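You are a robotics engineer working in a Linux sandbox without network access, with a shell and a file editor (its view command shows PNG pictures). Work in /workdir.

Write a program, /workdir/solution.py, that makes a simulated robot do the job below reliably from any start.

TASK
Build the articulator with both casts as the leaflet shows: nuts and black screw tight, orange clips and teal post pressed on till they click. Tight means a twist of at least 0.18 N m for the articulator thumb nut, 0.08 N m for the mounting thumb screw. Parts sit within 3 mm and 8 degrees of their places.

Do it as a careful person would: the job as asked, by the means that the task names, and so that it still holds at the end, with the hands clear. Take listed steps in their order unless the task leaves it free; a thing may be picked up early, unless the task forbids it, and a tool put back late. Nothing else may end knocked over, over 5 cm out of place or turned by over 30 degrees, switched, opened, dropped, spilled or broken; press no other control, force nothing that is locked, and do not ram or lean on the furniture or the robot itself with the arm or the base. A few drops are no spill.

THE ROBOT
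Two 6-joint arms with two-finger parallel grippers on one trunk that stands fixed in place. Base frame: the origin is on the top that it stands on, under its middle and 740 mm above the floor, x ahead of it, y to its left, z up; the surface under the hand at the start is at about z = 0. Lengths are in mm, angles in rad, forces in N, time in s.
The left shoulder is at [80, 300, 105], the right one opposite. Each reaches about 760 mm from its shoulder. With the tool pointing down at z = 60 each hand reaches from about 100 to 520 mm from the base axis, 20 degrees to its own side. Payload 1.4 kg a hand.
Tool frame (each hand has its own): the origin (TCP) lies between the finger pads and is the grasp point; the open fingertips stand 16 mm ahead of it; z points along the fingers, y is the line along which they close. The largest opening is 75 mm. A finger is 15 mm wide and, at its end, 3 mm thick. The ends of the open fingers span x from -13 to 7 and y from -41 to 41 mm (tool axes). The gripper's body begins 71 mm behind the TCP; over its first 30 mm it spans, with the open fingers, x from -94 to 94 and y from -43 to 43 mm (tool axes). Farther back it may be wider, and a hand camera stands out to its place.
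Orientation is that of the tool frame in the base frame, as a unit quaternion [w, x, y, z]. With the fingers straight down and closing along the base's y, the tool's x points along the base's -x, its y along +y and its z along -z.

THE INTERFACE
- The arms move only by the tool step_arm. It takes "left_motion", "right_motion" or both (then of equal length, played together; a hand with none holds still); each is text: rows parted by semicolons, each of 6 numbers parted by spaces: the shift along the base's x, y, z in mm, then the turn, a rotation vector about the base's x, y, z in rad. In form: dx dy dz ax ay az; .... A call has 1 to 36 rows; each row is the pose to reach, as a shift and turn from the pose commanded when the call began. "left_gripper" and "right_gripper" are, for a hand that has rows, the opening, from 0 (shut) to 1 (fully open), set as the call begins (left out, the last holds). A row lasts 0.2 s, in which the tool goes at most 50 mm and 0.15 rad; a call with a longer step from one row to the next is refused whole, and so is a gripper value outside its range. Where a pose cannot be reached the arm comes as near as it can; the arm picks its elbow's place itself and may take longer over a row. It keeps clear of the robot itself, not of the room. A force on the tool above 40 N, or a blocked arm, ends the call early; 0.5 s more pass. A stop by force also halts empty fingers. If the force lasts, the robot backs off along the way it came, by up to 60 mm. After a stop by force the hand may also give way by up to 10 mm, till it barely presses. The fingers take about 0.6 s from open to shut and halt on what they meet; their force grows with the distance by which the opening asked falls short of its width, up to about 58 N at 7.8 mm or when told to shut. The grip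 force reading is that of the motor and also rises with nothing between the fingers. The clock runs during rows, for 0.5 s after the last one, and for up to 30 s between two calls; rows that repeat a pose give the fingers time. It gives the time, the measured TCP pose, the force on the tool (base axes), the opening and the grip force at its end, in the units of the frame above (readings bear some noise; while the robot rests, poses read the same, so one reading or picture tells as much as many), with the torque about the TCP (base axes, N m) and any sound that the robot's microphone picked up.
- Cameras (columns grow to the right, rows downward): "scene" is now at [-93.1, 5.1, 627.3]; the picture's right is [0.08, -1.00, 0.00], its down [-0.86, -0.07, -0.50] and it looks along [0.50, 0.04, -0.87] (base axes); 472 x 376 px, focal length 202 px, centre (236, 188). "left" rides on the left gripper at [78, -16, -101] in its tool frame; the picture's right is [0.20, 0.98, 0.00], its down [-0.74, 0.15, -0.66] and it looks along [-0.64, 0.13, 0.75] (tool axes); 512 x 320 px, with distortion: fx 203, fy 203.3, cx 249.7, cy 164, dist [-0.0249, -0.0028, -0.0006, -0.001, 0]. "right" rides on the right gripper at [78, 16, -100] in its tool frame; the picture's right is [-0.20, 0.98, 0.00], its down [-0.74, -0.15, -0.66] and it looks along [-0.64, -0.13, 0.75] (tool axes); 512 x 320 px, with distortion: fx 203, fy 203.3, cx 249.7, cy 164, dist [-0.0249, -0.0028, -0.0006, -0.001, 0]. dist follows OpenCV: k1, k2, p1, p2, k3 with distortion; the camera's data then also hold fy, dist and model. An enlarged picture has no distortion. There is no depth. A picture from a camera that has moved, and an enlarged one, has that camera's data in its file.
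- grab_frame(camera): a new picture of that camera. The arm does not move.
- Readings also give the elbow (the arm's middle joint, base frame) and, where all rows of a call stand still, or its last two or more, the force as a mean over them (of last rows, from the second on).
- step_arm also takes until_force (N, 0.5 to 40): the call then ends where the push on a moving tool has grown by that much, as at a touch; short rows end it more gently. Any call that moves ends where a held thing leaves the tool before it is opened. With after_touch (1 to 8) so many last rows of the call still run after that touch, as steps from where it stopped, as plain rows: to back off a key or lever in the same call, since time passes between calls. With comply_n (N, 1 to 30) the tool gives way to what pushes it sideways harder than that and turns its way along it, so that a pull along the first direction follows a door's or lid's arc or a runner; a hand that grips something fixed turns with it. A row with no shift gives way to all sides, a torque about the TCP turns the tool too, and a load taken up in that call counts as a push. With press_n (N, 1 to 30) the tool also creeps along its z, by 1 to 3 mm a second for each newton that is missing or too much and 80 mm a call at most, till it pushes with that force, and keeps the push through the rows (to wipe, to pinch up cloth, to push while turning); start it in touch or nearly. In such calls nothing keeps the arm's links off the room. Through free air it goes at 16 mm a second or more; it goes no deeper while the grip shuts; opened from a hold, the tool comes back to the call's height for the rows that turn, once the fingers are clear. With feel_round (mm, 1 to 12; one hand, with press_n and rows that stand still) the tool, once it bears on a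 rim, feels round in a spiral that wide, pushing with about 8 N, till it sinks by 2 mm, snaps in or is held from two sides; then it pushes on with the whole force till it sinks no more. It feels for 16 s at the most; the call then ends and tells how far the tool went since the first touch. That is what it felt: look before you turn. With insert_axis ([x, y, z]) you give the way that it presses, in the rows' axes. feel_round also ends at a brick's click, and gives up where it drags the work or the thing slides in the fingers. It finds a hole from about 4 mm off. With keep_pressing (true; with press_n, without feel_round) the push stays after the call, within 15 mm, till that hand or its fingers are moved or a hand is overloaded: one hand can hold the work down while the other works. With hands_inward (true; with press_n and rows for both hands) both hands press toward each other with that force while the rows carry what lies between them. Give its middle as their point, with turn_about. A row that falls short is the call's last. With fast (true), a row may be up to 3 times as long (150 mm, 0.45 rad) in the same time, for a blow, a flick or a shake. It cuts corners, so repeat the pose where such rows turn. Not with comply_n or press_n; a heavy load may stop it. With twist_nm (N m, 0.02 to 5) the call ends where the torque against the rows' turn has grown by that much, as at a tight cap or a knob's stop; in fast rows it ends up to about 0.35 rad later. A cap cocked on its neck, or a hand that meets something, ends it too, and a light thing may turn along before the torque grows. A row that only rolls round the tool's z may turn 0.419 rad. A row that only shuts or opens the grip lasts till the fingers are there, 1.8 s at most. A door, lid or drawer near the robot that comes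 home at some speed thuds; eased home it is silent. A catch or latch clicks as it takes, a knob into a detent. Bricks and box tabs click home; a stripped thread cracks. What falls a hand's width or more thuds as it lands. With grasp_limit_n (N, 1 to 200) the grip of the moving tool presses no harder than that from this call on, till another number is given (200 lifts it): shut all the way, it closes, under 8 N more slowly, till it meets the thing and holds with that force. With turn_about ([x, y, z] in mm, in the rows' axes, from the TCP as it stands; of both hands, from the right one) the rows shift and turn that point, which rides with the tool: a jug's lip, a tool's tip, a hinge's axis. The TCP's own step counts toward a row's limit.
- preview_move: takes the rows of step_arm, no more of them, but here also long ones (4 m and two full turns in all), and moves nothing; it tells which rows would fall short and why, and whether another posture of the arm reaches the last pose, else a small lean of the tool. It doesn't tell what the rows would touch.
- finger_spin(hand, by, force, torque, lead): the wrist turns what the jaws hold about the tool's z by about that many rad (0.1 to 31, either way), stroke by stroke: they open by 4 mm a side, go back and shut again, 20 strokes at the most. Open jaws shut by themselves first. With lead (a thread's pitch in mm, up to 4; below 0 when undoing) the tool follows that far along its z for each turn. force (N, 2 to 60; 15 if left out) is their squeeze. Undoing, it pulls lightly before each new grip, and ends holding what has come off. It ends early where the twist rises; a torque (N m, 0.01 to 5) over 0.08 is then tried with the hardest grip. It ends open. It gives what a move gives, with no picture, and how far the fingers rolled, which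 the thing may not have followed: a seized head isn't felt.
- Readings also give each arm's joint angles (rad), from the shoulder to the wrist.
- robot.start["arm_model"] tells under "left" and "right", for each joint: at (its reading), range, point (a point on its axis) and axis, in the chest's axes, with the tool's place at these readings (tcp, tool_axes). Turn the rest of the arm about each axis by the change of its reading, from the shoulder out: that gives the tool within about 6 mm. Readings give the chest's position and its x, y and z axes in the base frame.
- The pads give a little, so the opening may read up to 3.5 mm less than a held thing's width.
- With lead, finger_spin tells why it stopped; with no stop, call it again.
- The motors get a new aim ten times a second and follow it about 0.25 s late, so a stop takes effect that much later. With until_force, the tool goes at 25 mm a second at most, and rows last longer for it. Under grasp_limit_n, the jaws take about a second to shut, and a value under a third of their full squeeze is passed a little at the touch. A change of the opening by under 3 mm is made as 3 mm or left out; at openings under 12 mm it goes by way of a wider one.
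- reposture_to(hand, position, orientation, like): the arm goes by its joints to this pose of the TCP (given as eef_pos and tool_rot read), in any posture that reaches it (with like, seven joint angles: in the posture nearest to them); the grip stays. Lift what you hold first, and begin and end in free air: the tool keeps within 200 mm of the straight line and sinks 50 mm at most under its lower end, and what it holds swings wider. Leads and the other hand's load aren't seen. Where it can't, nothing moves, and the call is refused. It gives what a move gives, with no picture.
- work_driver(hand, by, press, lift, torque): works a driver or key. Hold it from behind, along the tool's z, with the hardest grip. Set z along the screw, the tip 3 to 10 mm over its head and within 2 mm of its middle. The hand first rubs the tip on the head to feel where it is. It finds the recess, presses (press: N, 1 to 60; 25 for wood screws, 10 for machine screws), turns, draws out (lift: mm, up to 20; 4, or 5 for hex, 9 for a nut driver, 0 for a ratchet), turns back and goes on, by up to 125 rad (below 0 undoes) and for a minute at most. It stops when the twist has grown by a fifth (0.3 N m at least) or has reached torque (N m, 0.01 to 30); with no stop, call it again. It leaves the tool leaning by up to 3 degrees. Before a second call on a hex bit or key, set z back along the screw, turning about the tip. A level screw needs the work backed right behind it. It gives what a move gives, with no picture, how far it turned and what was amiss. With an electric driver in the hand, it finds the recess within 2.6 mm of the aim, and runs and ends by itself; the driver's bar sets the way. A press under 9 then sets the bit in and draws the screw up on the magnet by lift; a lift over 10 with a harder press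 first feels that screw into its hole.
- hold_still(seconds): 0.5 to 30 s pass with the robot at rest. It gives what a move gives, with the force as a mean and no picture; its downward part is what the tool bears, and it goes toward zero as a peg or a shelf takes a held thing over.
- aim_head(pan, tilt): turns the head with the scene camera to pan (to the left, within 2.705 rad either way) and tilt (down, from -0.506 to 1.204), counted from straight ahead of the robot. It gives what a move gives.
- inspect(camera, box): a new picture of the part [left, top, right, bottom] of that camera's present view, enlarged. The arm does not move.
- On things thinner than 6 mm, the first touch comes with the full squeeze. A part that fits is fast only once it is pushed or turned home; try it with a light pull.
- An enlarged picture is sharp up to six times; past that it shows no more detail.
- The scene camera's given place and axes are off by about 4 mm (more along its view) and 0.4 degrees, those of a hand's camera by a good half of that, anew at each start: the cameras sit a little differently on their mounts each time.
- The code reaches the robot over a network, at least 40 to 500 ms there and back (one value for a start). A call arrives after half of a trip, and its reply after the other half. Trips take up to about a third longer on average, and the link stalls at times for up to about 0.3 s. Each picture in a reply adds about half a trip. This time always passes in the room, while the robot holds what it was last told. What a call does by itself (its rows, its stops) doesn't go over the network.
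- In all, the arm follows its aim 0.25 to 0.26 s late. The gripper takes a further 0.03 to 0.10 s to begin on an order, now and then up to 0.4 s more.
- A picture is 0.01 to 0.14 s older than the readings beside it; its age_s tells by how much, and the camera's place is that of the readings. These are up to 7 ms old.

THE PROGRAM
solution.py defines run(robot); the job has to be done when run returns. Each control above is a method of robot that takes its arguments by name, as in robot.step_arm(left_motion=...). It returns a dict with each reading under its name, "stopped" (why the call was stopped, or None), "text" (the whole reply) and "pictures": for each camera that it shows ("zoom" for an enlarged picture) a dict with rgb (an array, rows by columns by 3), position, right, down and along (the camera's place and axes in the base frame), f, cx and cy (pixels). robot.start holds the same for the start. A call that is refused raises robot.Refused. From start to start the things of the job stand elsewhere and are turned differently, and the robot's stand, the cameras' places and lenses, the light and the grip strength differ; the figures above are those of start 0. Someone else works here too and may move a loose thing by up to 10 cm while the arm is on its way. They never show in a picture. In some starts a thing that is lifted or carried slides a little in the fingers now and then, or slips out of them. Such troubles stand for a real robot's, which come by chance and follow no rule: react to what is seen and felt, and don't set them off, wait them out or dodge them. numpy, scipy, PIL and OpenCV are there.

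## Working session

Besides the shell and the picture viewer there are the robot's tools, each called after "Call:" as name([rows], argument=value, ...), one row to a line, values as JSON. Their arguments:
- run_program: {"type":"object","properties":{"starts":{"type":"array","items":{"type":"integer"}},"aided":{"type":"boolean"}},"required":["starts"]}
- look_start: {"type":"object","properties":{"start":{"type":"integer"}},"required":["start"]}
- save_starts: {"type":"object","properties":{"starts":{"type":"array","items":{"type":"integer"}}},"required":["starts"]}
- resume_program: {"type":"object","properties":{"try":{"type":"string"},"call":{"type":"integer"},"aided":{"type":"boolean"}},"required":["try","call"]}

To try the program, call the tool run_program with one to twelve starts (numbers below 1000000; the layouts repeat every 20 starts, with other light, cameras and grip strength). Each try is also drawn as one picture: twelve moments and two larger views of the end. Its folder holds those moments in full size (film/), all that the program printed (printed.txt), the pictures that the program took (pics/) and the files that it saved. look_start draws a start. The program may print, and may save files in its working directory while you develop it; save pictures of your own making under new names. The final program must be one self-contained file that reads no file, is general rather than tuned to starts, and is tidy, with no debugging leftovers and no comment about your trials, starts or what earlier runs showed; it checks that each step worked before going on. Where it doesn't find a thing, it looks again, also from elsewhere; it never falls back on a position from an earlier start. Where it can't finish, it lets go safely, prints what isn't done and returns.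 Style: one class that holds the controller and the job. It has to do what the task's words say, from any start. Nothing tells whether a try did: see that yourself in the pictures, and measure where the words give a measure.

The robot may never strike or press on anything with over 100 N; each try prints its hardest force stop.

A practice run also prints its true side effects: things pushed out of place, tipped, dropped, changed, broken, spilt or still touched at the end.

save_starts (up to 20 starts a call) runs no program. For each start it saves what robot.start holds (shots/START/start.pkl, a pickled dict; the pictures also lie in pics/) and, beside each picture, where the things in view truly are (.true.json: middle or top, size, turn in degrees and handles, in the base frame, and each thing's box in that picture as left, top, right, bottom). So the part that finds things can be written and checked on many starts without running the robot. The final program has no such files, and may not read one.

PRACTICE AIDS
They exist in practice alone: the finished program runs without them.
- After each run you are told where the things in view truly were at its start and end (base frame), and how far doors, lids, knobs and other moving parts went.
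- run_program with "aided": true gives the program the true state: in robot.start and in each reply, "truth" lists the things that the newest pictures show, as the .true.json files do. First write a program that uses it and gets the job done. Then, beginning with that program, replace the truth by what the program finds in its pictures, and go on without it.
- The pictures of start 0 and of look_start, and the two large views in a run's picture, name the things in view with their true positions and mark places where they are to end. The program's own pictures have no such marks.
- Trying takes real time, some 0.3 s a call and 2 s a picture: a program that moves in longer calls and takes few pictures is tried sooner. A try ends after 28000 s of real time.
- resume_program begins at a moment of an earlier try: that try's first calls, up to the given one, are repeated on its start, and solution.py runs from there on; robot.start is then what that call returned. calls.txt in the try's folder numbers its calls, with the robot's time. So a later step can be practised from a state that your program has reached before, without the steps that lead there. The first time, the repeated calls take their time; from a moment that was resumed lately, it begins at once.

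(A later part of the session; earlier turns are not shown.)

```bash
cd /workdir && sed -n 1,330p src/act.py
```

```text
    # ------------------------------------------------------------------ looking

    def picture(self, camera):
        picture = self.call("grab_frame", camera=camera.name)["pictures"][camera.name]
        view = make_view(picture, camera)
        view.good = self.take_in(view)
        assembly = self.family(self.base)
        if self.base.known and support(view.hits, assembly, 1) < 0.55:
            seen = sum(len(view.hits.get(t.name, [])) for t in assembly)
            self.base.known = seen < 120 or self.refit(view, self.base, (6, 6, 0), (0, 0, 3))
        return view

    def enlarge(self, wide, points):
        """Takes in an enlarged picture of the part of a wide one that shows these points."""
        pixels = project(wide, apply(inverse(self.where(wide.camera)), points))
        pixels = np.clip(pixels, 0, wide.size)
        size = wide.size * np.clip(((np.ptp(pixels, axis=0) + 12) / wide.size).max(), 1 / 6, 0.7)
        corner = np.clip((pixels.min(0) + pixels.max(0) - size) / 2, 0, wide.size - size)
        reply = self.call("inspect", camera=wide.camera.name, box=[int(v) for v in np.r_[corner, corner + size]])
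        view = make_view(reply["pictures"]["zoom"], wide.camera)
        view.good = self.take_in(view)
        return view

    def look_at(self, hand, part, also=()):
        """A wide and a close look at a part, and at more points. Tells whether it is where it was thought."""
        view = self.picture(hand.camera)
        if part.known:
            view = self.enlarge(view, np.vstack([apply(self.where(part), part.kind.shape.points), *also]))
        return part.known and support(view.hits, [part]) > 0.55

    def scan_from_head(self):
        wide = self.picture(self.head)
        for y in (120, -120, -360, 360):
            corners = np.c_[box(270, 320, (0, y)), np.full(4, 20)]
            self.seek_all(self.enlarge(wide, apply(self.where(self.mat), corners)))

    def lookout(self, hand, inward, radius=215):
        """A tool pose over the hand's side of the table, so many degrees toward the other side."""
        yaw = inward * DEG * (-1 if hand.name == "left" else 1)
        place = hand.foot.anchor[:2, 3] + radius * np.array([np.cos(yaw), np.sin(yaw)])
        return pose((*place, 170), pointing_down(yaw, 0))

    def scan_from_hand(self, hand, directions):
        for inward in directions:
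            self.travel(hand, self.lookout(hand, inward), None if hand.held else WIDEST)
            wide = self.picture(hand.camera)
            if not wide.good:
                continue
            self.seek_all(wide)
            if not all(t.known for t in self.things):
                below = np.c_[box(130, 200, (0, 0)), np.zeros(4)]
                where = self.where(hand)
                self.seek_all(self.enlarge(wide, apply(flat(*where[:2, 3], 20, heading(where) + np.pi), below)))

    def survey(self):
        """Finds everything, and learns each arm's errors from a few postures."""
        for tilt in (1.05, 1.2, 0.85):
            self.call("aim_head", pan=0.0, tilt=tilt)
            if self.find_mat(self.call("grab_frame", camera="scene")["pictures"]["scene"]):
                break
        else:
            raise RuntimeError("the mat isn't in sight")
        self.scan_from_head()
        for hand in self.hands:
            self.scan_from_hand(hand, (5, 45, -45))

    def search(self, thing):
        """Looks for a thing from everywhere until it is found."""
        for directions in ((0, -45), (50, 20, -20, -70)):
            for hand in self.hands:
                if not thing.known:
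                    self.park(self.other(hand))
                    self.scan_from_hand(hand, directions)
            if not thing.known:
                self.scan_from_head()
        if not thing.known:
            raise RuntimeError(f"the {thing.name} isn't to be found")

    # ------------------------------------------------------------------ moving an arm

    def other(self, hand):
        return self.hands[hand is self.hands[0]]

    @staticmethod
    def bearing(hand, where):
        away = where[:2, 3] - hand.foot.anchor[:2, 3]
        return np.arctan2(away[1], away[0])

    def solve(self, hand, goal, joints=None):
        """Readings at which the true tool comes nearest to a pose, and its miss in mm plus degrees."""
        if joints is None:
            bearing = self.bearing(hand, goal)
            roll = (heading(goal) - bearing) % (2 * np.pi) - np.pi
            joints = np.clip([-bearing, 0.4, 1.4, 1.0, 1.57, roll], hand.low, hand.high)
        last = np.inf
        for _ in range(40):
            where, _, screws, _ = self.posture(hand, joints)
            miss = np.r_[goal[:3, 3] - where[:3, 3], 20 * rotvec(goal @ inverse(where))]
            if norm(miss) < 0.01 or abs(last - norm(miss)) < 0.005 * norm(miss):
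                break
            slopes = np.vstack([screws[:3] + cross(screws[3:].T, where[:3, 3]).T, 20 * screws[3:]])
            wish = slopes.T @ miss
            slopes *= ~((joints <= hand.low) & (wish < 0) | (joints >= hand.high) & (wish > 0))
            step = np.linalg.solve(slopes.T @ slopes + np.eye(6), slopes.T @ miss)
            joints = np.clip(joints + step / max(1, np.abs(step).max() / 0.4), hand.low, hand.high)
            last = norm(miss)
        return joints, norm(miss[:3]) + norm(miss[3:]) / 20 / DEG

    def drive(self, hand, postures, opening=None, rest=2, **options):
        """Takes the arm through postures, one a row or more if need be. Tells whether nothing stopped it."""
        aims, limits = [hand.aim], np.array([48, 0.145]) * (3 if options.get("fast") else 1)
        for joints in postures + postures[-1:] * rest:
            step = inverse(self.kinematics(hand, aims[-1])[0]) @ self.kinematics(hand, joints + hand.lag)[0]
            share = (np.array([norm(step[:3, 3]), norm(rotvec(step))]) / limits).max()
            aims += list(np.linspace(aims[-1], joints + hand.lag, 2 + int(share) + int(share / 1.5))[1:])
        if opening is not None:
            options[hand.name + "_gripper"] = float(np.clip(opening / WIDEST, 0, 1))
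        for first in range(1, len(aims), 36):
            origin, rows = self.kinematics(hand, hand.aim)[0], [np.zeros(6)]
            for aim in aims[first:first + 36]:
                where = self.kinematics(hand, aim)[0]
                rotation = rotvec(where @ inverse(origin))
                rotation = min(rotation, rotation - 2 * np.pi * unit(rotation), key=lambda r: norm(r - rows[-1][3:]))
                rows.append(np.r_[where[:3, 3] - origin[:3, 3], rotation])
            text = "; ".join(" ".join(f"{value:.5f}" for value in row) for row in rows[1:])
            reply = self.call("step_arm", **{hand.name + "_motion": text}, **options)
            self.forget(hand.play, PLAY)
            if reply["stopped"] or any("out of reach" in key for key in reply):
                hand.aim = hand.joints + hand.lag
                return False
            hand.aim = aim
        return True

    def aimed(self, hand):
        """The posture that the arm is told to have, whatever holds it back."""
        return hand.aim - hand.lag

    def rest_free(self, hand, share=1.0):
        """Notes how far the arm trails its command while it touches nothing."""
        hand.lag = hand.lag + share * (hand.aim - self.joints(hand) - hand.lag)

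    def relax(self, hand):
        self.drive(hand, [self.joints(hand)])

    def line(self, hand, joints, goal, step):
        """Postures that take the tool straight from where these joints have it to a pose."""
        start = self.posture(hand, joints)[0]
        shift, rotation = goal[:3, 3] - start[:3, 3], rotvec(goal @ inverse(start))
        count, postures = 1 + int(max(norm(shift) / step, norm(rotation) / 0.1)), []
        for share in np.arange(1, count + 1) / count:
            where = pose(start[:3, 3] + share * shift, turn(share * rotation) @ start[:3, :3])
            joints = self.solve(hand, where, joints)[0]
            postures.append(joints)
        return postures

    def glide(self, hand, goal, step=8, **options):
        return self.drive(hand, self.line(hand, self.aimed(hand), goal, step), **options)

    def run_up(self, hand, joints):
        """Postures that reach one with every joint turning as it will when the tool goes on down, so that
        friction leaves the same offset each time."""
        lower = self.solve(hand, up(-20) @ self.posture(hand, joints)[0], joints)[0]
        back = np.where(lower > joints - 3e-4, STICKING, -STICKING)
        return [np.clip(joints - share * back, hand.low, hand.high) for share in (1, 1, 1, 0.6, 0.3, 0.1, 0)]

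    def gaps(self, hand, where, body, ignore=()):
        """Distances from the gripper with its tool at a pose, and from what it holds, to each thing."""
        moving = [(body, where)]
        if hand.held:
            moving.append((hand.held.kind.shape, where @ self.relative(hand.held, hand)[0]))
        return np.array([min(gap(*mover, t.kind.shape, self.where(t)) for mover in moving)
                         for t in self.things if t.anchor is not None and t is not hand.held and t not in ignore])

    def self_gap(self, hand, joints, body):
        """By how much the gripper keeps farther from its own arm than the robot demands."""
        as_read, points, _ = self.kinematics(hand, joints)
        return min(gap(body, as_read, *link) - kept for link, kept in zip(arm_links(points), (15, 2)))

    def route(self, hand, goal, body, margin):
        """Tool poses on a way that goes up, round the arm itself, over everything else and ends over a pose."""
        first, last = self.aimed(hand), self.solve(hand, goal)[0]
        start, axis = self.posture(hand, first)[0], hand.foot.anchor[:2, 3]
        count = 2 + int(max(norm(goal[:3, 3] - start[:3, 3]) / 25, np.abs(last - first).max() / 0.1))
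        floor = MAT_TOP + 16 + (40 + hand.held.kind.tips if hand.held else 70)
        floor *= norm(goal[:2, 3] - start[:2, 3]) > 40
        stations, joints, height = [], first, 0.0
        for share in np.linspace(0, 1, count):
            where = self.posture(hand, first + share * (last - first))[0]
            where[:3, 3] = start[:3, 3] + share * (goal[:3, 3] - start[:3, 3])
            where[2, 3] = max(where[2, 3], height - 24, floor)
            for _ in range(60):
                joints = self.solve(hand, where, joints)[0]
                if 0 < share < 1 and self.self_gap(hand, joints, body) < margin:
                    where[:2, 3] += 8 * unit(where[:2, 3] - axis)
                elif where[2, 3] < 300 and self.gaps(hand, self.posture(hand, joints)[0], body).min() < 16:
                    where[2, 3] += 6
                else:
                    break
            stations.append(where)
            height = where[2, 3]
        heights = np.array([where[2, 3] for where in stations])
        heights = np.minimum(np.maximum.accumulate(heights), np.maximum.accumulate(heights[::-1])[::-1])
        padded = np.pad(heights, 1, "edge")
        for where, height in zip(stations, np.maximum.reduce([padded[:-2], heights, padded[2:]])):
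            where[2, 3] = height
        return stations

    def travel(self, hand, goal, opening=None):
        """Goes up, over everything in the way and down to a pose."""
        for margin in (12, 30, 45):
            stations = self.route(hand, goal, self.gripper(hand, max(hand.width, opening or 0)), margin)
            if (stations[0] - self.where(hand))[2, 3] > 4:
                self.glide(hand, stations[0], 12, rest=1)
            postures = [self.aimed(hand)]
            for where in stations[1:]:
                postures += self.line(hand, postures[-1], where, 35)
            postures += postures[-1:] * 2 + self.line(hand, postures[-1], goal, 10)
            if self.drive(hand, postures[:-1] + self.run_up(hand, postures[-1]), opening):
                self.rest_free(hand)
                return
        raise RuntimeError(f"the {hand.name} arm was stopped on its way")

    def park(self, hand):
        goal = self.lookout(hand, -40, 250)
        if norm((self.where(hand) - goal)[:3, 3]) > 30:
            self.travel(hand, goal)

    # ------------------------------------------------------------------ choosing a grip

    def awkwardness(self, hand, where, opening, rise, part):
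        """The cost of working with the tool at a pose, and up to rise above it; infinite if that can't be."""
        stretch = norm(where[:2, 3] - hand.foot.anchor[:2, 3])
        if norm(where[:2, 3] - self.other(hand).foot.anchor[:2, 3]) < 220:
            return np.inf
        joints, miss = self.solve(hand, where)
        if miss > 0.3:
            return np.inf
        higher, miss = self.solve(hand, up(rise) @ where, joints)
        if miss > 0.3:
            return np.inf
        body = self.gripper(hand, opening)
        over_mat = apply(inverse(self.where(self.mat)) @ where, body.points)
        to_leaflets = (125 + over_mat[:, 2] / 3 - over_mat[:, 0]).min()
        to_itself = min(self.self_gap(hand, joints, body), self.self_gap(hand, higher, body))
        held, hand.held = hand.held, None
        gaps = np.r_[self.gaps(hand, where, body, (part, self.mat)), to_leaflets, to_itself + 5]
        hand.held = held
        if gaps.min() < 0.5 or to_itself < 0:
            return np.inf
        slack = np.minimum(np.minimum(joints, higher) - hand.low, hand.high - np.maximum(joints, higher))
        return ((np.maximum(12 - gaps, 0) ** 2).sum() / 20 + 150 * (np.maximum(0.25 - slack, 0) ** 2).sum()
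                + 0.3 * joints[5] ** 2 + (stretch / 350) ** 2)

    def to_take(self, grip, part, where):
        return self.awkwardness(grip.hand, where @ grip.tool, grip.width + 18, 40, part)

    def to_seat(self, grip, part, seat):
        return self.awkwardness(grip.hand, seat @ grip.tool, grip.width + 10, part.kind.entry + 8, part)

    @staticmethod
    def likenesses(its_kind):
        count = its_kind.symmetry or 24
        return [flat(0, 0, 0, 2 * np.pi * k / count) for k in range(count)]

    def grips(self, its_kind):
        """Each way to hold a part, the best tilts first. Those alike but for the part's symmetry share a key."""
        for tilt in sorted((0, 5, 10, 15, 20, 25, 30, 35, 42), key=lambda t: abs(t - its_kind.tilt)):
            for direction, x, y, width in its_kind.grips:
                for degrees in range(0, 360, 15) if direction is None else [direction]:
                    rotation = pointing_down(degrees * DEG, tilt * DEG)
                    tip = np.array([x, y, its_kind.tips + 6 * np.sin(tilt * DEG)])
                    for hand in self.hands:
                        yield Record(hand=hand, tool=pose(tip - rotation @ [-1, 0, 16], rotation), width=width,
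                                     cost=((tilt - its_kind.tilt) / 10) ** 2,
                                     key=(hand.name, tilt, x, degrees if its_kind.symmetry else 0))

    def choose_grip(self, part, lies, seat):
        """The best grip to take a part where it lies and put it on a seat; either pose may be None."""
        best, at_seat = Record(cost=np.inf), {}
        for grip in self.grips(part.kind):
            if grip.cost + at_seat.get(grip.key, 0) >= best.cost:
                continue
            if lies is not None:
                grip.cost += self.to_take(grip, part, lies)
            if seat is not None and grip.cost < best.cost:
                if grip.key not in at_seat:
                    at_seat[grip.key] = min(self.to_seat(grip, part, seat @ turned)
                                            for turned in self.likenesses(part.kind))
                grip.cost += at_seat[grip.key]
            if grip.cost < best.cost:
                best = grip
        return best

    def free_spots(self, part, hands):
        """Places on the mat with room for a part, those that the hands reach best first."""
        taken = [(t.kind.shape, self.where(t)) for t in self.things[1:] if t.anchor is not None and t is not part]
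        spots = [self.where(self.mat) @ flat(x, y, 0) for x in range(-70, 71, 35) for y in range(-400, 401, 40)]
        spots = [spot for spot in spots if all(gap(part.kind.shape, spot, *it) > 24 for it in taken + self.stands)]
        return sorted(spots, key=lambda spot: sum((norm((spot - h.foot.anchor)[:2, 3]) - 280) ** 2 for h in hands))

    def changeover(self, part, seat):
        """A grip and a free pose on the mat to bring a part to, from where it is easily taken to its seat."""
        first, second = self.choose_grip(part, self.where(part), None), self.choose_grip(part, None, seat)
        best = np.inf, first, None
        if first.cost + second.cost == np.inf:
            return best
        for spot in self.free_spots(part, (first.hand, second.hand))[:6]:
            poses = [spot @ flat(0, 0, 0, degrees * DEG) for degrees in range(0, 360, 30)]
            down, again = (np.array([self.to_take(grip, part, where) for where in poses]) for grip in (first, second))
            alike = part.kind.symmetry or len(poses)
            costs = first.cost + second.cost + down + np.tile(again.reshape(alike, -1).min(0), alike)
            if costs.min() < best[0]:
                best = costs.min(), first, poses[costs.argmin()]
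        return best

    # ------------------------------------------------------------------ taking a part

    def fetch(self, part, place):
        """Takes a part, if need be by way of a free spot, so that it can be brought to its place."""
        changeovers = 0 if part.kind in (PIN, SCREW) else 3
        for _ in range(10):
            self.search(self.base)
            self.search(part)
            seat = self.where(self.base) @ place
            grip, spot = self.choose_grip(part, self.where(part), seat), None
            if grip.cost > 25 and changeovers:
                cost, first, free_spot = self.changeover(part, seat)
                if cost + 10 < grip.cost:
                    grip, spot = first, free_spot
```

```bash
cd /workdir && sed -n 331,580p src/act.py; cat src/wrap.py src/x_p.py src/dbg.py dev/make.py
```

```text
            if grip.cost == np.inf:
                raise RuntimeError(f"no hand can bring the {part.name} to its place")
            if self.pick(part, grip):
                if spot is None:
                    return grip
                changeovers -= 1
                self.set_down(part, grip, spot)
        raise RuntimeError(f"the {part.name} couldn't be taken")

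    def pick(self, part, grip):
        hand = grip.hand
        self.park(self.other(hand))
        above = part.kind.shape.high[2] - part.kind.tips + 18
        self.travel(hand, up(above) @ self.where(part) @ grip.tool, grip.width + 18)
        if all(self.near(part, grip, height) for height in (2, 0)) and self.grasp(part, grip):
            if part.kind in (SLEEVE, ARM):
                self.stands.append((part.kind.shape, self.where(part)))
            return True
        self.look_again(hand, part)
        return False

    def look_again(self, hand, part):
        """Backs off from a part that isn't where it was thought to be, and looks for it round there."""
        self.travel(hand, up(50) @ self.where(hand), WIDEST)
        part.parent, part.anchor, part.known = None, self.where(part), False
        self.seek(self.picture(hand.camera), part)

    def near(self, part, grip, height):
        """Looks at a part again, and if it is still there brings the open fingers to height over the grip."""
        self.loosen(part, (0.4, 0.4, 0), (0, 0, 0.5))
        if not self.look_at(grip.hand, part):
            return False
        self.rest_free(grip.hand)
        return self.glide(grip.hand, up(height) @ self.where(part) @ grip.tool, 6)

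    def holds(self, grip):
        return abs(grip.hand.width - grip.width + 1) < 4.5

    def grasp(self, part, grip):
        hand = grip.hand
        self.drive(hand, [self.aimed(hand)], 0, rest=8, grasp_limit_n=part.kind.squeeze)
        if self.holds(grip):
            hand.held = part
            self.loosen(part, (1, 1, 0.25), (0.7, 0.7, 2))
            if self.look_at(hand, part):
                self.attach(part, hand)
                return True
        self.let_go(grip)
        return False

    def let_go(self, grip):
        hand = grip.hand
        if hand.held and hand.held.parent is hand:
            self.attach(hand.held, None)
        hand.held = None
        self.drive(hand, [self.aimed(hand)], grip.width + 10, rest=4)

    def carrying(self, part, where):
        """The tool's pose that puts a held part at a pose."""
        return where @ inverse(self.relative(part, part.parent)[0])

    def still_held(self, part, grip, also=()):
        """Looks at the part in the fingers, in which it may have moved a little."""
        self.loosen(part, (0.3, 0.1, 0.3), (0.2, 0.6, 0.2), inverse(part.anchor) @ up(8))
        return self.holds(grip) and self.look_at(grip.hand, part, also)

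    def set_down(self, part, grip, spot):
        hand = grip.hand
        self.travel(hand, self.carrying(part, up(12) @ spot))
        self.still_held(part, grip)
        self.glide(hand, self.carrying(part, up(-4) @ spot), 3)
        self.let_go(grip)
        self.assume(part, spot, (2, 2, 0.05), (0.05, 0.05, 2))
        self.look_at(hand, part)

    def put_aside(self, part, grip):
        """Lays down a part that can't be made out in the fingers, if it is there at all, and looks for it."""
        hand = grip.hand
        if hand.width > 4:
            spots = [spot @ flat(0, 0, 0, heading(self.where(part))) for spot in self.free_spots(part, [hand])[:12]]
            self.set_down(part, grip, min(spots, key=lambda spot: self.to_take(grip, part, spot)))
        else:
            self.let_go(grip)
        self.look_again(hand, part)

    # ------------------------------------------------------------------ placing a part

    def misfit(self, part, place):
        """How far a part's mating features lie beside those of its place, and how high it is over it."""
        miss = inverse(place) @ self.relative(part, self.base)[0]
        return norm(miss[:2, 3]) + part.kind.span * abs(heading(miss)) + 10 * lean(miss), miss[2, 3]

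    def line_up(self, part, grip, place):
        """Brings the held part just over its place, looking and correcting in turn."""
        hand, hover = grip.hand, part.kind.entry + 4
        for attempt in range(6):
            self.loosen(self.base, (0.15, 0.15, 0), (0, 0, 0.1))
            guide = apply(self.where(self.base) @ place @ up(part.kind.entry - 12), np.c_[box(30, 30), np.zeros(4)])
            if not self.still_held(part, grip, [guide]):
                return False
            if not self.base.known:
                self.search(self.base)
                self.travel(hand, self.carrying(part, up(hover) @ self.where(self.base) @ place))
                continue
            self.rest_free(hand, 1 / (attempt + 1))
            beside, height = self.misfit(part, place)
            if beside < 0.7 + 0.2 * attempt and abs(height - hover) < 3:
                break
            goal = self.carrying(part, up(hover) @ self.where(self.base) @ place)
            self.drive(hand, self.run_up(hand, self.solve(hand, goal, self.joints(hand))[0]))
        return True

    def wiggle(self, part, hand, where, radius):
        postures = [self.aimed(hand)]
        for x, y in np.vstack([circle(radius, corners=10), circle(radius / 2, corners=6), (0, 0)]):
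            turned = x * y / radius / max(part.kind.span, 15)
            postures.append(self.solve(hand, self.carrying(part, where @ flat(x, y, 0, turned)), postures[-1])[0])
        self.drive(hand, postures)

    def lower(self, part, grip, place):
        """Lowers the lined-up part onto its place, wiggling it where it catches. Tells whether it got there."""
        hand, entry = grip.hand, part.kind.entry
        for height, good in [(entry - 9, entry - 4)] * (entry > 14) + [(-5, 2)]:
            speed = 2 if height > entry - 20 else 5
            self.glide(hand, self.carrying(part, up(height) @ self.where(self.base) @ place), speed)
            for radius in (1.5, 2.5, None):
                if height > 0 and self.misfit(part, place)[1] < good:
                    break
                if not self.still_held(part, grip):
                    return False
                if self.misfit(part, place)[1] < good:
                    break
                if not radius:
                    return False
                self.wiggle(part, hand, up(height - 2) @ self.where(self.base) @ place, radius)
        return True

    def put(self, part, grip, place):
        """Brings a held part to its place and leaves it there. Tells whether it then sits as it should."""
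        hand, hover = grip.hand, up(part.kind.entry + 5)
        place = place @ min(self.likenesses(part.kind),
                            key=lambda turned: self.to_seat(grip, part, self.where(self.base) @ place @ turned))
        self.travel(hand, self.carrying(part, hover @ self.where(self.base) @ place))
        for _ in range(5):
            if not self.line_up(part, grip, place):
                self.put_aside(part, grip)
                return False
            if self.lower(part, grip, place):
                break
            self.glide(hand, self.carrying(part, hover @ self.where(self.base) @ place))
        self.relax(hand)
        self.let_go(grip)
        self.attach(part, self.base)
        self.loosen(part, (0.5, 0.5, 1), (1, 1, 1))
        if not (self.look_at(hand, part) or self.refit(self.picture(hand.camera), part, (6, 6, 3), (10, 10, 10))):
            self.look_again(hand, part)
            return False
        beside, height = self.misfit(part, place)
        if beside > 3 or height > 2.4:
            self.attach(part, None)
            return False
        self.expect(part, place, (0.4, 0.4, 0.5), (0.3, 0.3, 2))
        return True

    # ------------------------------------------------------------------ making a part fast

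    def longest_stroke(self, part, centre):
        """The hand and the tool's headings, 8 degrees apart, of the longest clockwise roll about a point."""
        best = None, []
        for leaning in (3, 9):
            for hand in self.hands:
                run = []
                for yaw in self.bearing(hand, pose(centre)) + DEG * np.arange(120, -121, -8):
                    joints, miss = self.solve(hand, pose(centre, pointing_down(yaw, 0)))
                    free = miss < leaning and self.awkwardness(hand, self.posture(hand, joints)[0], 40, 0, part) < 25
                    run = run + [yaw] if free else []
                    best = max(best, (hand, run), key=lambda stroke: len(stroke[1]))
            if len(best[1]) > 12:
                break
        if len(best[1]) < 5:
            raise RuntimeError(f"no hand can turn the {part.name}")
        return best

    def rolled(self, hand, centre, yaws):
        postures = [None]
        for yaw in yaws:
            postures.append(self.solve(hand, pose(centre, pointing_down(yaw, 0)), postures[-1])[0])
        return postures[1:]

    def screw_down(self, part, place):
        """Spins a nut or screw down with a light grip, stroke by stroke, and tightens it with a hard one."""
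        on_axis = apply(place, [0, 0, part.kind.tips + 17])
        hand, yaws = self.longest_stroke(part, apply(self.where(self.base), on_axis))
        self.park(self.other(hand))
        self.travel(hand, pose(apply(self.where(self.base), on_axis + [0, 0, 28]), pointing_down(yaws[0], 0)), 42)
        self.look_at(hand, part)
        self.glide(hand, pose(apply(self.where(self.base), on_axis), pointing_down(yaws[0], 0)), 5)
        resists = False
        for _ in range(4 + int(600 / len(yaws))):
            self.loosen(part, (0.1, 0.1, 0.7), (0, 0, 0))
            self.loosen(self.base, (0.3, 0.3, 0), (0, 0, 0.3))
            self.look_at(hand, part)
            self.rest_free(hand, 0.5)
            centre = apply(self.where(self.base), on_axis)
            postures = self.rolled(hand, centre, yaws[::2])
            if resists and self.tighten(part, hand, centre, yaws):
                self.expect(part, place @ flat(0, 0, 0, heading(self.relative(part, self.base)[0])),
                            (0.3, 0.3, 0.3), (0.3, 0.3, 50))
                return
            resists = resists or not self.drive(hand, postures[:1] * 5 + postures, 0, rest=1,
                                                grasp_limit_n=18, twist_nm=0.08, fast=True)
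            reached = np.argmin([abs(joints[5] - hand.joints[5]) for joints in postures])
            self.drive(hand, [self.joints(hand)] * 2 + postures[reached::-1], 42, fast=True)
        raise RuntimeError(f"the {part.name} doesn't get tight")

    def tighten(self, part, hand, centre, yaws):
        """Turns on in small steps with the hardest grip. Tells whether the wanted twist was reached."""
        postures = self.rolled(hand, centre, np.arange(yaws[0], yaws[:9][-1], -3 * DEG))
        self.drive(hand, postures[:1], 0, rest=6, grasp_limit_n=200)
        for joints in postures:
            self.drive(hand, [joints], rest=0)
            wound_up = STIFFNESS[5] * (hand.joints[5] - hand.aim[5])
            tight = min(hand.torque[2], wound_up + 0.05) > part.kind.torque
            if tight:
                break
        self.drive(hand, [self.joints(hand)], rest=1)
        self.drive(hand, [self.joints(hand)], 42, rest=3)
        return tight

    # ------------------------------------------------------------------ the job

    def step(self, part, place):
        for _ in range(5):
            if self.put(part, self.fetch(part, up(part.kind.proud) @ place), up(part.kind.proud) @ place):
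                break
        else:
            raise RuntimeError(f"the {part.name} doesn't go into its place")
        if part.kind.torque:
            self.screw_down(part, place)

    def work(self):
        if not self.mat.known:
            self.survey()
        for _, x, y, z, degrees in LEAFLET[self.done:]:
            self.step(self.parts[self.done], flat(x, y, z, degrees * DEG))
            self.done += 1


import pickle, base64, zlib, time, traceback
class Dev(Builder):
    def __init__(self, robot):
        self.n = 0; self.log = []; self.t = 0; self.nv = 0
        super().__init__(robot)
    def say(self, *a): print(f'[{self.n} {self.t:.0f}s]', *a)
    def call(self, control, **kw):
        self.n += 1
        r = super().call(control, **kw)
        self.t = r.get('time', self.t)
        self.log.append((control, kw, dict(r)))
        odd = {k: v for k, v in r.items() if not k.startswith(('left_', 'right_', 'chest', 'head', 'time', 'text', 'pictures', 'truth')) and v and 'joints allow' not in k}
        if odd: self.say(control, {k: v for k, v in odd.items() if not k.startswith('stopped ')})
        return r
    def take_in(self, view):
        h = view.camera.parent; T0 = self.where(view.camera); kn = [t for t in self.things if t.known]
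        held = h.held if h and h.held and h.held.parent is h else None
        if held: H0 = self.relative(held, h)[0]
        before = pickle.dumps(self.memory())
        ok = super().take_in(view)
        lost = [t.name for t in kn if not t.known]
        weak = [k for k, v in view.hits.items() if len(v) >= 40 and v.mean() < 0.55]
        if lost or not ok or weak:
            pickle.dump(dict(pickle.loads(before), view={k: v.name if k == 'camera' else {} if k in ('hits', 'gradients') else np.uint8(v) if k == 'rgb' else v for k, v in vars(view).items() if k != 'image'}), open(f'snap_v{self.n}.pkl', 'wb'))
        if VERBOSE or lost or not ok or weak:
            self.say('  pic', view.camera.name[0], int(view.focal[0]), '' if ok else 'BAD', fmt(inverse(T0) @ self.where(view.camera)).round(1), sup(view), f'LOST {lost}' if lost else '',
                     f'inhand {fmt(inverse(H0) @ self.relative(held, h)[0]).round(1)}' if held else '')
        if OVERLAY or lost or not ok or weak: cv2.imwrite(f'ov_{self.n:04d}.jpg', overlay(self, view, 1.5)[..., ::-1])
        return ok
    def seek(self, view, thing):
        ok = super().seek(view, thing)
        if ok and (self.done or VERBOSE > 1): self.say('  found', thing.name, fmt(self.where(thing)).round(1))
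        return ok
    def choose_grip(self, part, lies, seat):
        t = time.process_time(); g = super().choose_grip(part, lies, seat)
        if g.cost < np.inf:
            T = (seat if lies is None else lies) @ g.tool
            self.say('grip', part.name, g.hand.name, 'yaw', round(heading(T) / DEG % 360 - 180), 'tilt', round(180 - lean(T) / DEG), f'cost {g.cost:.1f} {time.process_time() - t:.1f}s', 'take' * (lies is not None), 'seat' * (seat is not None))
        else: self.say('no grip', part.name, f'{time.process_time() - t:.1f}s')
        return g
    def changeover(self, part, seat):
        r = super().changeover(part, seat); self.say('changeover', round(r[0], 1), None if r[2] is None else fmt(r[2])); return r
    def grasp(self, part, grip):
        ok = super().grasp(part, grip); hand = grip.hand
        self.say('grasp', ok, hand.width, 'tool miss', self.relative(hand, part)[0][:3, 3] - grip.tool[:3, 3], 'at', fmt(self.where(part)).round(1))
        return ok
    def misfit(self, part, place):
        r = super().misfit(part, place); T = self.relative(part, self.base)[0]
        self.say('  misfit', round(r[0], 2), T[:3, 3] - place[:3, 3], fmt(inverse(place) @ T)[3:])
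        return r
    def wiggle(self, *a): self.say('WIGGLE', a[-1]); super().wiggle(*a)
    def longest_stroke(self, *a):
        h, y = r = super().longest_stroke(*a); self.say('stroke', h.name, round(y[0] / DEG), round(y[-1] / DEG)); return r
    def rolled(self, hand, centre, yaws):
        self.say('  roll: part z', round(self.relative(self.parts[self.done], self.base)[0][2, 3], 1), 'tool off', (self.where(hand)[:3, 3] - centre).round(1), 'base', fmt(self.where(self.base))[[0, 1, 5]])
        return super().rolled(hand, centre, yaws)
    def drive(self, hand, ps, *a, **k):
        r = super().drive(hand, ps, *a, **k)
        if k.get('rest') == 0: self.say('    twist', hand.torque[2], round(STIFFNESS[5] * (hand.joints[5] - hand.aim[5]), 2), 'J6', round(hand.joints[5] / DEG, 1), hand.width)
        return r
    def glide(self, hand, goal, *a, **kw):
        r = super().glide(hand, goal, *a, **kw)
        if hand.held and VERBOSE: self.say('  glide to z', round(goal[2, 3], 1), 'off', (self.where(hand) - goal)[:3, 3], (rotvec(self.where(hand) @ inverse(goal)) / DEG).round(1), 'F', hand.force)
        return r
    def expect(self, thing, relative, *a):
        self.say('placed', thing.name, fmt(self.relative(thing, self.base)[0]), 'base', fmt(self.where(self.base)))
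        super().expect(thing, relative, *a)
    def frames(self): return self.things + [self.head] + [f for h in self.hands for f in (h.foot, h.camera)]
    def refit(self, view, thing, *a):
        ok = super().refit(view, thing, *a); self.say('REFIT', thing.name, ok, sup(view), fmt(self.where(thing))); return ok
    def search(self, thing):
        if not thing.known: self.say('SEARCH', thing.name)
        super().search(thing)
    def snapshot(self, tag): pickle.dump(self.memory(), open(f'snap_{tag}.pkl', 'wb')); self.say('SNAP', tag)
    def memory(self):
        return dict(stands=self.stands, n=self.n, done=self.done, state=self.state, spread=self.spread, colours=self.mat_colours,
                 frames=[(f.anchor, f.parent and f.parent.name, getattr(f, 'known', None)) for f in self.frames()],
                 hands=[{k: (v and v.name if k == 'held' else v) for k, v in vars(h).items() if k not in ('foot', 'camera', 'body', 'shapes')} for h in self.hands])
    def restore(self, s):
        by = {f.name: f for f in self.things + self.hands}; self.stands = s.get('stands', [])
        self.n, self.done, self.state, self.spread, self.mat_colours = s['n'], s['done'], s['state'], s['spread'], s['colours']
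        for f, (a, p, k) in zip(self.frames(), s['frames']): f.anchor, f.parent, f.known = a, by.get(p), k
        for h, d in zip(self.hands, s['hands']):
            vars(h).update(d); h.held = by.get(h.held); h.shapes = {}; h.body = self.gripper(h, h.width)
    def step(self, part, place):
        self.snapshot(self.done)
        if self.done >= STOP: raise StopIteration
        if not self.done: self.say('unknown', [t.name for t in self.things if not t.known])
        super().step(part, place)
def run(robot):
    if SNAP:
        real = robot
        class Proxy:
            start = pickle.loads(zlib.decompress(base64.b64decode(START)))
            def __getattr__(self, k): return getattr(real, k)
        robot = Proxy()
    b = Dev(robot)
    if SNAP: b.restore(pickle.loads(zlib.decompress(base64.b64decode(SNAP))))
    t = time.time()
    try: (EXPERIMENT or Dev.work)(b)
    except StopIteration: pass
    except Exception: print(traceback.format_exc()[-1500:]); b.snapshot('fail')
    print('real time', round(time.time() - t), 'cpu', round(time.process_time()))
    if LOG: pickle.dump(b.log, open('log.pkl', 'wb'))

def bring(b, part, place):
    grip = b.fetch(part, place)
    place = place @ min(b.likenesses(part.kind), key=lambda t: b.to_seat(grip, part, b.where(b.base) @ place @ t))
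    b.travel(grip.hand, b.carrying(part, up(part.kind.entry + 5) @ b.where(b.base) @ place))
    b.line_up(part, grip, place)
    return grip, place
def probe(b, hand, part, place, heights):
    goal = b.carrying(part, b.where(b.base) @ place)
    for h in heights:
        Builder.glide(b, hand, up(h) @ goal, 1.5, rest=1)
        b.say('   h', h, 'part in base', fmt(b.relative(part, b.base)[0]), hand.force)
        if (b.where(hand) - goal)[2, 3] > h + 7: break
def experiment(b):
    for k in STEPS:
        b.done = k; part = b.parts[k]; _, x, y, z, d = LEAFLET[k]; place = flat(x, y, z, d * DEG)
        if k > 7: part.kind.entry += 4
        grip, place = bring(b, part, place); hand = grip.hand
        b.snapshot(f'{k}a')
        probe(b, hand, part, place, np.arange(part.kind.entry, -20, -3))
        b.look_at(hand, part); b.say('part in base', fmt(b.relative(part, b.base)[0]))
        b.relax(hand); b.let_go(grip)
        b.attach(part, b.base); b.loosen(part, (0.5, 0.5, 1), (1, 1, 1))
        b.look_at(hand, part); b.say('RELEASED', part.name, fmt(b.relative(part, b.base)[0]))
        b.done = k + 1; b.snapshot(k + 1)
STEPS = range(7, 11)


np.set_printoptions(precision=2, suppress=True, linewidth=220)
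def overlay(b, view, sc=2):
    im = cv2.resize(view.rgb.astype(np.uint8), None, fx=sc, fy=sc, interpolation=cv2.INTER_CUBIC)
    for l in b.outlines(view, b.shown(), 5, True):
        for u in (project(view, l.points) + .5) * sc - .5:
            cv2.circle(im, (int(round(u[0] * 8)), int(round(u[1] * 8))), 7, (255, 0, 0), -1, cv2.LINE_AA, 3)
    return im
def tile(ims, cols, out):
    w = max(i.shape[1] for i in ims); h = max(i.shape[0] for i in ims)
    W = np.zeros((h * ((len(ims) + cols - 1) // cols), w * cols, 3), np.uint8)
    for k, i in enumerate(ims): W[k // cols * h:k // cols * h + i.shape[0], k % cols * w:k % cols * w + i.shape[1]] = i
    cv2.imwrite(out, W[..., ::-1])
def fmt(T): return np.r_[T[:3, 3], rotvec(T) / DEG]
def short(n): return n.split()[0][:3] + (n[n.index('(') + 1:-1] if '(' in n else '')
def sup(view): return ' '.join(f'{short(k)}:{int(100*v)}' for k, v in ((k, v.mean()) for k, v in view.hits.items() if len(v) >= 14))
import sys,pickle,zlib,base64,argparse,re
a=argparse.ArgumentParser(); a.add_argument('--snap'); a.add_argument('--stop',type=int,default=99); a.add_argument('-v',type=int,default=0); a.add_argument('--ov',type=int,default=0); a.add_argument('--log',type=int,default=0); a.add_argument('--exp'); a.add_argument('--final',action='store_true'); a=a.parse_args()
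R=lambda n:open(f'/workdir/src/{n}.py').read()
src=''.join(map(R,('geo','kit','see','act')))
if a.final: src+=R('end')
else:
    z=lambda o:base64.b64encode(zlib.compress(pickle.dumps(o))).decode(); snap=start=None
    if a.snap:
        run,tag=a.snap.split(':'); import glob; d=glob.glob(f'/workdir/runs/{run}*')[0]; s=pickle.load(open(f'{d}/snap_{tag}.pkl','rb')); snap=z(s); print(d,'call',s['n'])
        st=pickle.load(open('/workdir/shots/0/start.pkl','rb'))
        for p in st['pictures'].values(): p.pop('rgb')
        start=z(st)
    src+=R('dbg')+R('wrap')+f'\nEXPERIMENT=None\nVERBOSE={a.v}\nOVERLAY={a.ov}\nLOG={a.log}\nSTOP={a.stop}\nSNAP={snap!r}\nSTART={start!r}\n'
    if a.exp: src+=R(a.exp)+'\nEXPERIMENT=experiment\n'
open('/workdir/solution.py','w').write(src); compile(src,'s','exec')
```

```bash
cd /workdir && ls pics start0/pics runs/019_start0 | head -80; tail -5 runs/019_start0/calls.txt
```

```text
pics:
all_scene.png
m.png
m2.png

runs/019_start0:
calls.txt
film
film.png
ov_0225.jpg
ov_0226.jpg
ov_0228.jpg
ov_0229.jpg
ov_0232.jpg
ov_0233.jpg
ov_0236.jpg
ov_0237.jpg
ov_0240.jpg
ov_0241.jpg
ov_0244.jpg
ov_0245.jpg
ov_0247.jpg
ov_0248.jpg
ov_0251.jpg
ov_0252.jpg
ov_0255.jpg
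ov_0256.jpg
ov_0258.jpg
ov_0259.jpg
ov_0266.jpg
ov_0267.jpg
ov_0270.jpg
ov_0271.jpg
ov_0275.jpg
ov_0276.jpg
ov_0278.jpg
ov_0279.jpg
ov_0282.jpg
ov_0283.jpg
ov_0285.jpg
ov_0286.jpg
ov_0288.jpg
ov_0289.jpg
ov_0291.jpg
ov_0292.jpg
ov_0295.jpg
ov_0296.jpg
ov_0299.jpg
ov_0300.jpg
ov_0302.jpg
ov_0303.jpg
ov_0305.jpg
ov_0306.jpg
ov_0308.jpg
ov_0309.jpg
ov_0311.jpg
ov_0312.jpg
ov_0320.jpg
ov_0321.jpg
ov_0324.jpg
ov_0325.jpg
ov_0329.jpg
ov_0330.jpg
ov_0332.jpg
ov_0333.jpg
ov_0336.jpg
ov_0337.jpg
ov_0340.jpg
ov_0341.jpg
ov_0343.jpg
ov_0344.jpg
ov_0346.jpg
ov_0347.jpg
ov_0349.jpg
ov_0350.jpg
ov_0352.jpg
ov_0353.jpg
ov_0361.jpg
ov_0362.jpg
ov_0365.jpg
395 653.7 s inspect
396 655.3 s step_arm
397 657.2 s step_arm
398 657.4 s grab_frame
399 657.8 s inspect
```

View /workdir/runs/019_start0/film.png

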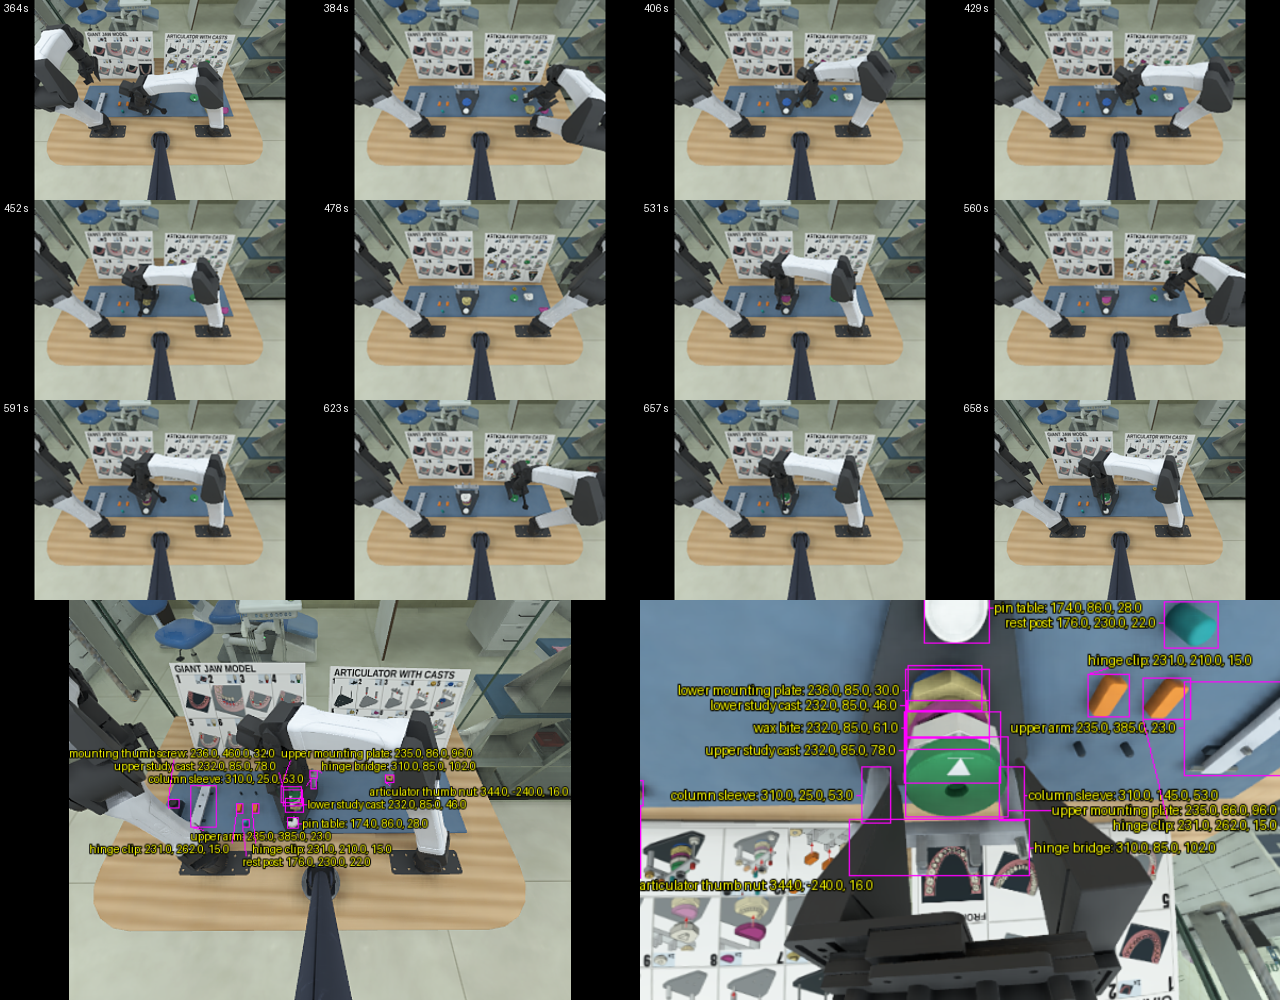

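```bash
cd /workdir && ls runs/002_start1/pics | head -60; ls runs/002_start1; cat shots/0/pics/*scene*.true.json | head -c 5000
```

```text
000_left.json
000_left.png
000_right.json
000_right.png
000_scene.json
000_scene.png
pics
{"time_s": 0.0, "things": [{"name": "column sleeve", "centre": [286.0, 215.0, 39.0], "size": [19.0, 19.0, 62.0], "yaw": -90.0, "tilt": 0, "foot_top_z": [8.0, 70.0], "box": [180, 167, 189, 181]}, {"name": "column sleeve", "centre": [286.0, 265.0, 39.0], "size": [19.0, 19.0, 62.0], "yaw": -90.0, "tilt": 0, "foot_top_z": [8.0, 70.0], "box": [165, 166, 176, 180]}, {"name": "hinge bridge", "centre": [233.0, 315.0, 26.0], "size": [150.0, 24.0, 36.0], "yaw": 0.0, "tilt": 0, "foot_top_z": [8.0, 44.0], "box": [146, 171, 164, 210]}, {"name": "pin table", "centre": [266.0, -395.0, 14.0], "size": [32.0, 32.0, 13.0], "yaw": -90.0, "tilt": 0, "foot_top_z": [8.0, 21.0], "box": [355, 189, 363, 198]}, {"name": "lower mounting plate", "centre": [186.0, -220.0, 16.0], "size": [56.0, 56.0, 15.0], "yaw": -90.0, "tilt": 0, "foot_top_z": [8.0, 23.0], "box": [303, 204, 321, 221]}, {"name": "lower study cast", "centre": [184.0, -310.0, 22.0], "size": [59.0, 54.0, 28.0], "yaw": -90.0, "tilt": 0, "foot_top_z": [8.0, 36.0], "box": [329, 205, 350, 223]}, {"name": "upper study cast", "centre": [270.0, -315.0, 25.0], "size": [59.0, 54.0, 33.0], "yaw": -90.0, "tilt": 0, "foot_top_z": [8.0, 41.0], "box": [328, 181, 348, 197]}, {"name": "upper mounting plate", "centre": [274.0, -225.0, 14.0], "size": [56.0, 56.0, 12.0], "yaw": -90.0, "tilt": 0, "foot_top_z": [8.0, 20.0], "box": [302, 181, 319, 197]}, {"name": "upper arm", "centre": [236.0, 385.0, 23.0], "size": [62.0, 155.0, 16.0], "yaw": -90.0, "tilt": 0, "foot_top_z": [15.0, 31.0], "box": [133, 168, 150, 189]}, {"name": "incisal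 pin", "centre": [191.0, 460.0, 56.0], "size": [15.0, 15.0, 96.0], "yaw": -90.0, "tilt": 0, "foot_top_z": [8.0, 104.0], "box": [92, 182, 109, 196]}, {"name": "articulator thumb nut", "centre": [344.0, -240.0, 16.0], "size": [28.0, 28.0, 15.0], "yaw": -90.0, "tilt": 0, "foot_top_z": [8.0, 23.0], "box": [309, 168, 317, 176]}, {"name": "hinge clip", "centre": [231.0, 210.0, 15.0], "size": [15.0, 28.0, 13.0], "yaw": -90.0, "tilt": 0, "foot_top_z": [8.0, 21.0], "box": [182, 187, 188, 196]}, {"name": "articulator thumb nut", "centre": [344.0, -305.0, 16.0], "size": [28.0, 28.0, 15.0], "yaw": -90.0, "tilt": 0, "foot_top_z": [8.0, 23.0], "box": [327, 169, 335, 177]}, {"name": "hinge clip", "centre": [231.0, 262.0, 15.0], "size": [15.0, 28.0, 13.0], "yaw": -90.0, "tilt": 0, "foot_top_z": [8.0, 21.0], "box": [167, 186, 173, 195]}, {"name": "rest post", "centre": [176.0, 230.0, 22.0], "size": [15.0, 15.0, 28.0], "yaw": -90.0, "tilt": 0, "foot_top_z": [8.0, 36.0], "box": [172, 201, 178, 208]}, {"name": "articulator leaflet", "centre": [519.0, -239.0, 133.0], "size": [420.0, 193.0, 265.0], "yaw": -93.0, "tilt": 0, "foot_top_z": [0.0, 265.0], "box": [254, 63, 388, 163]}]}
```

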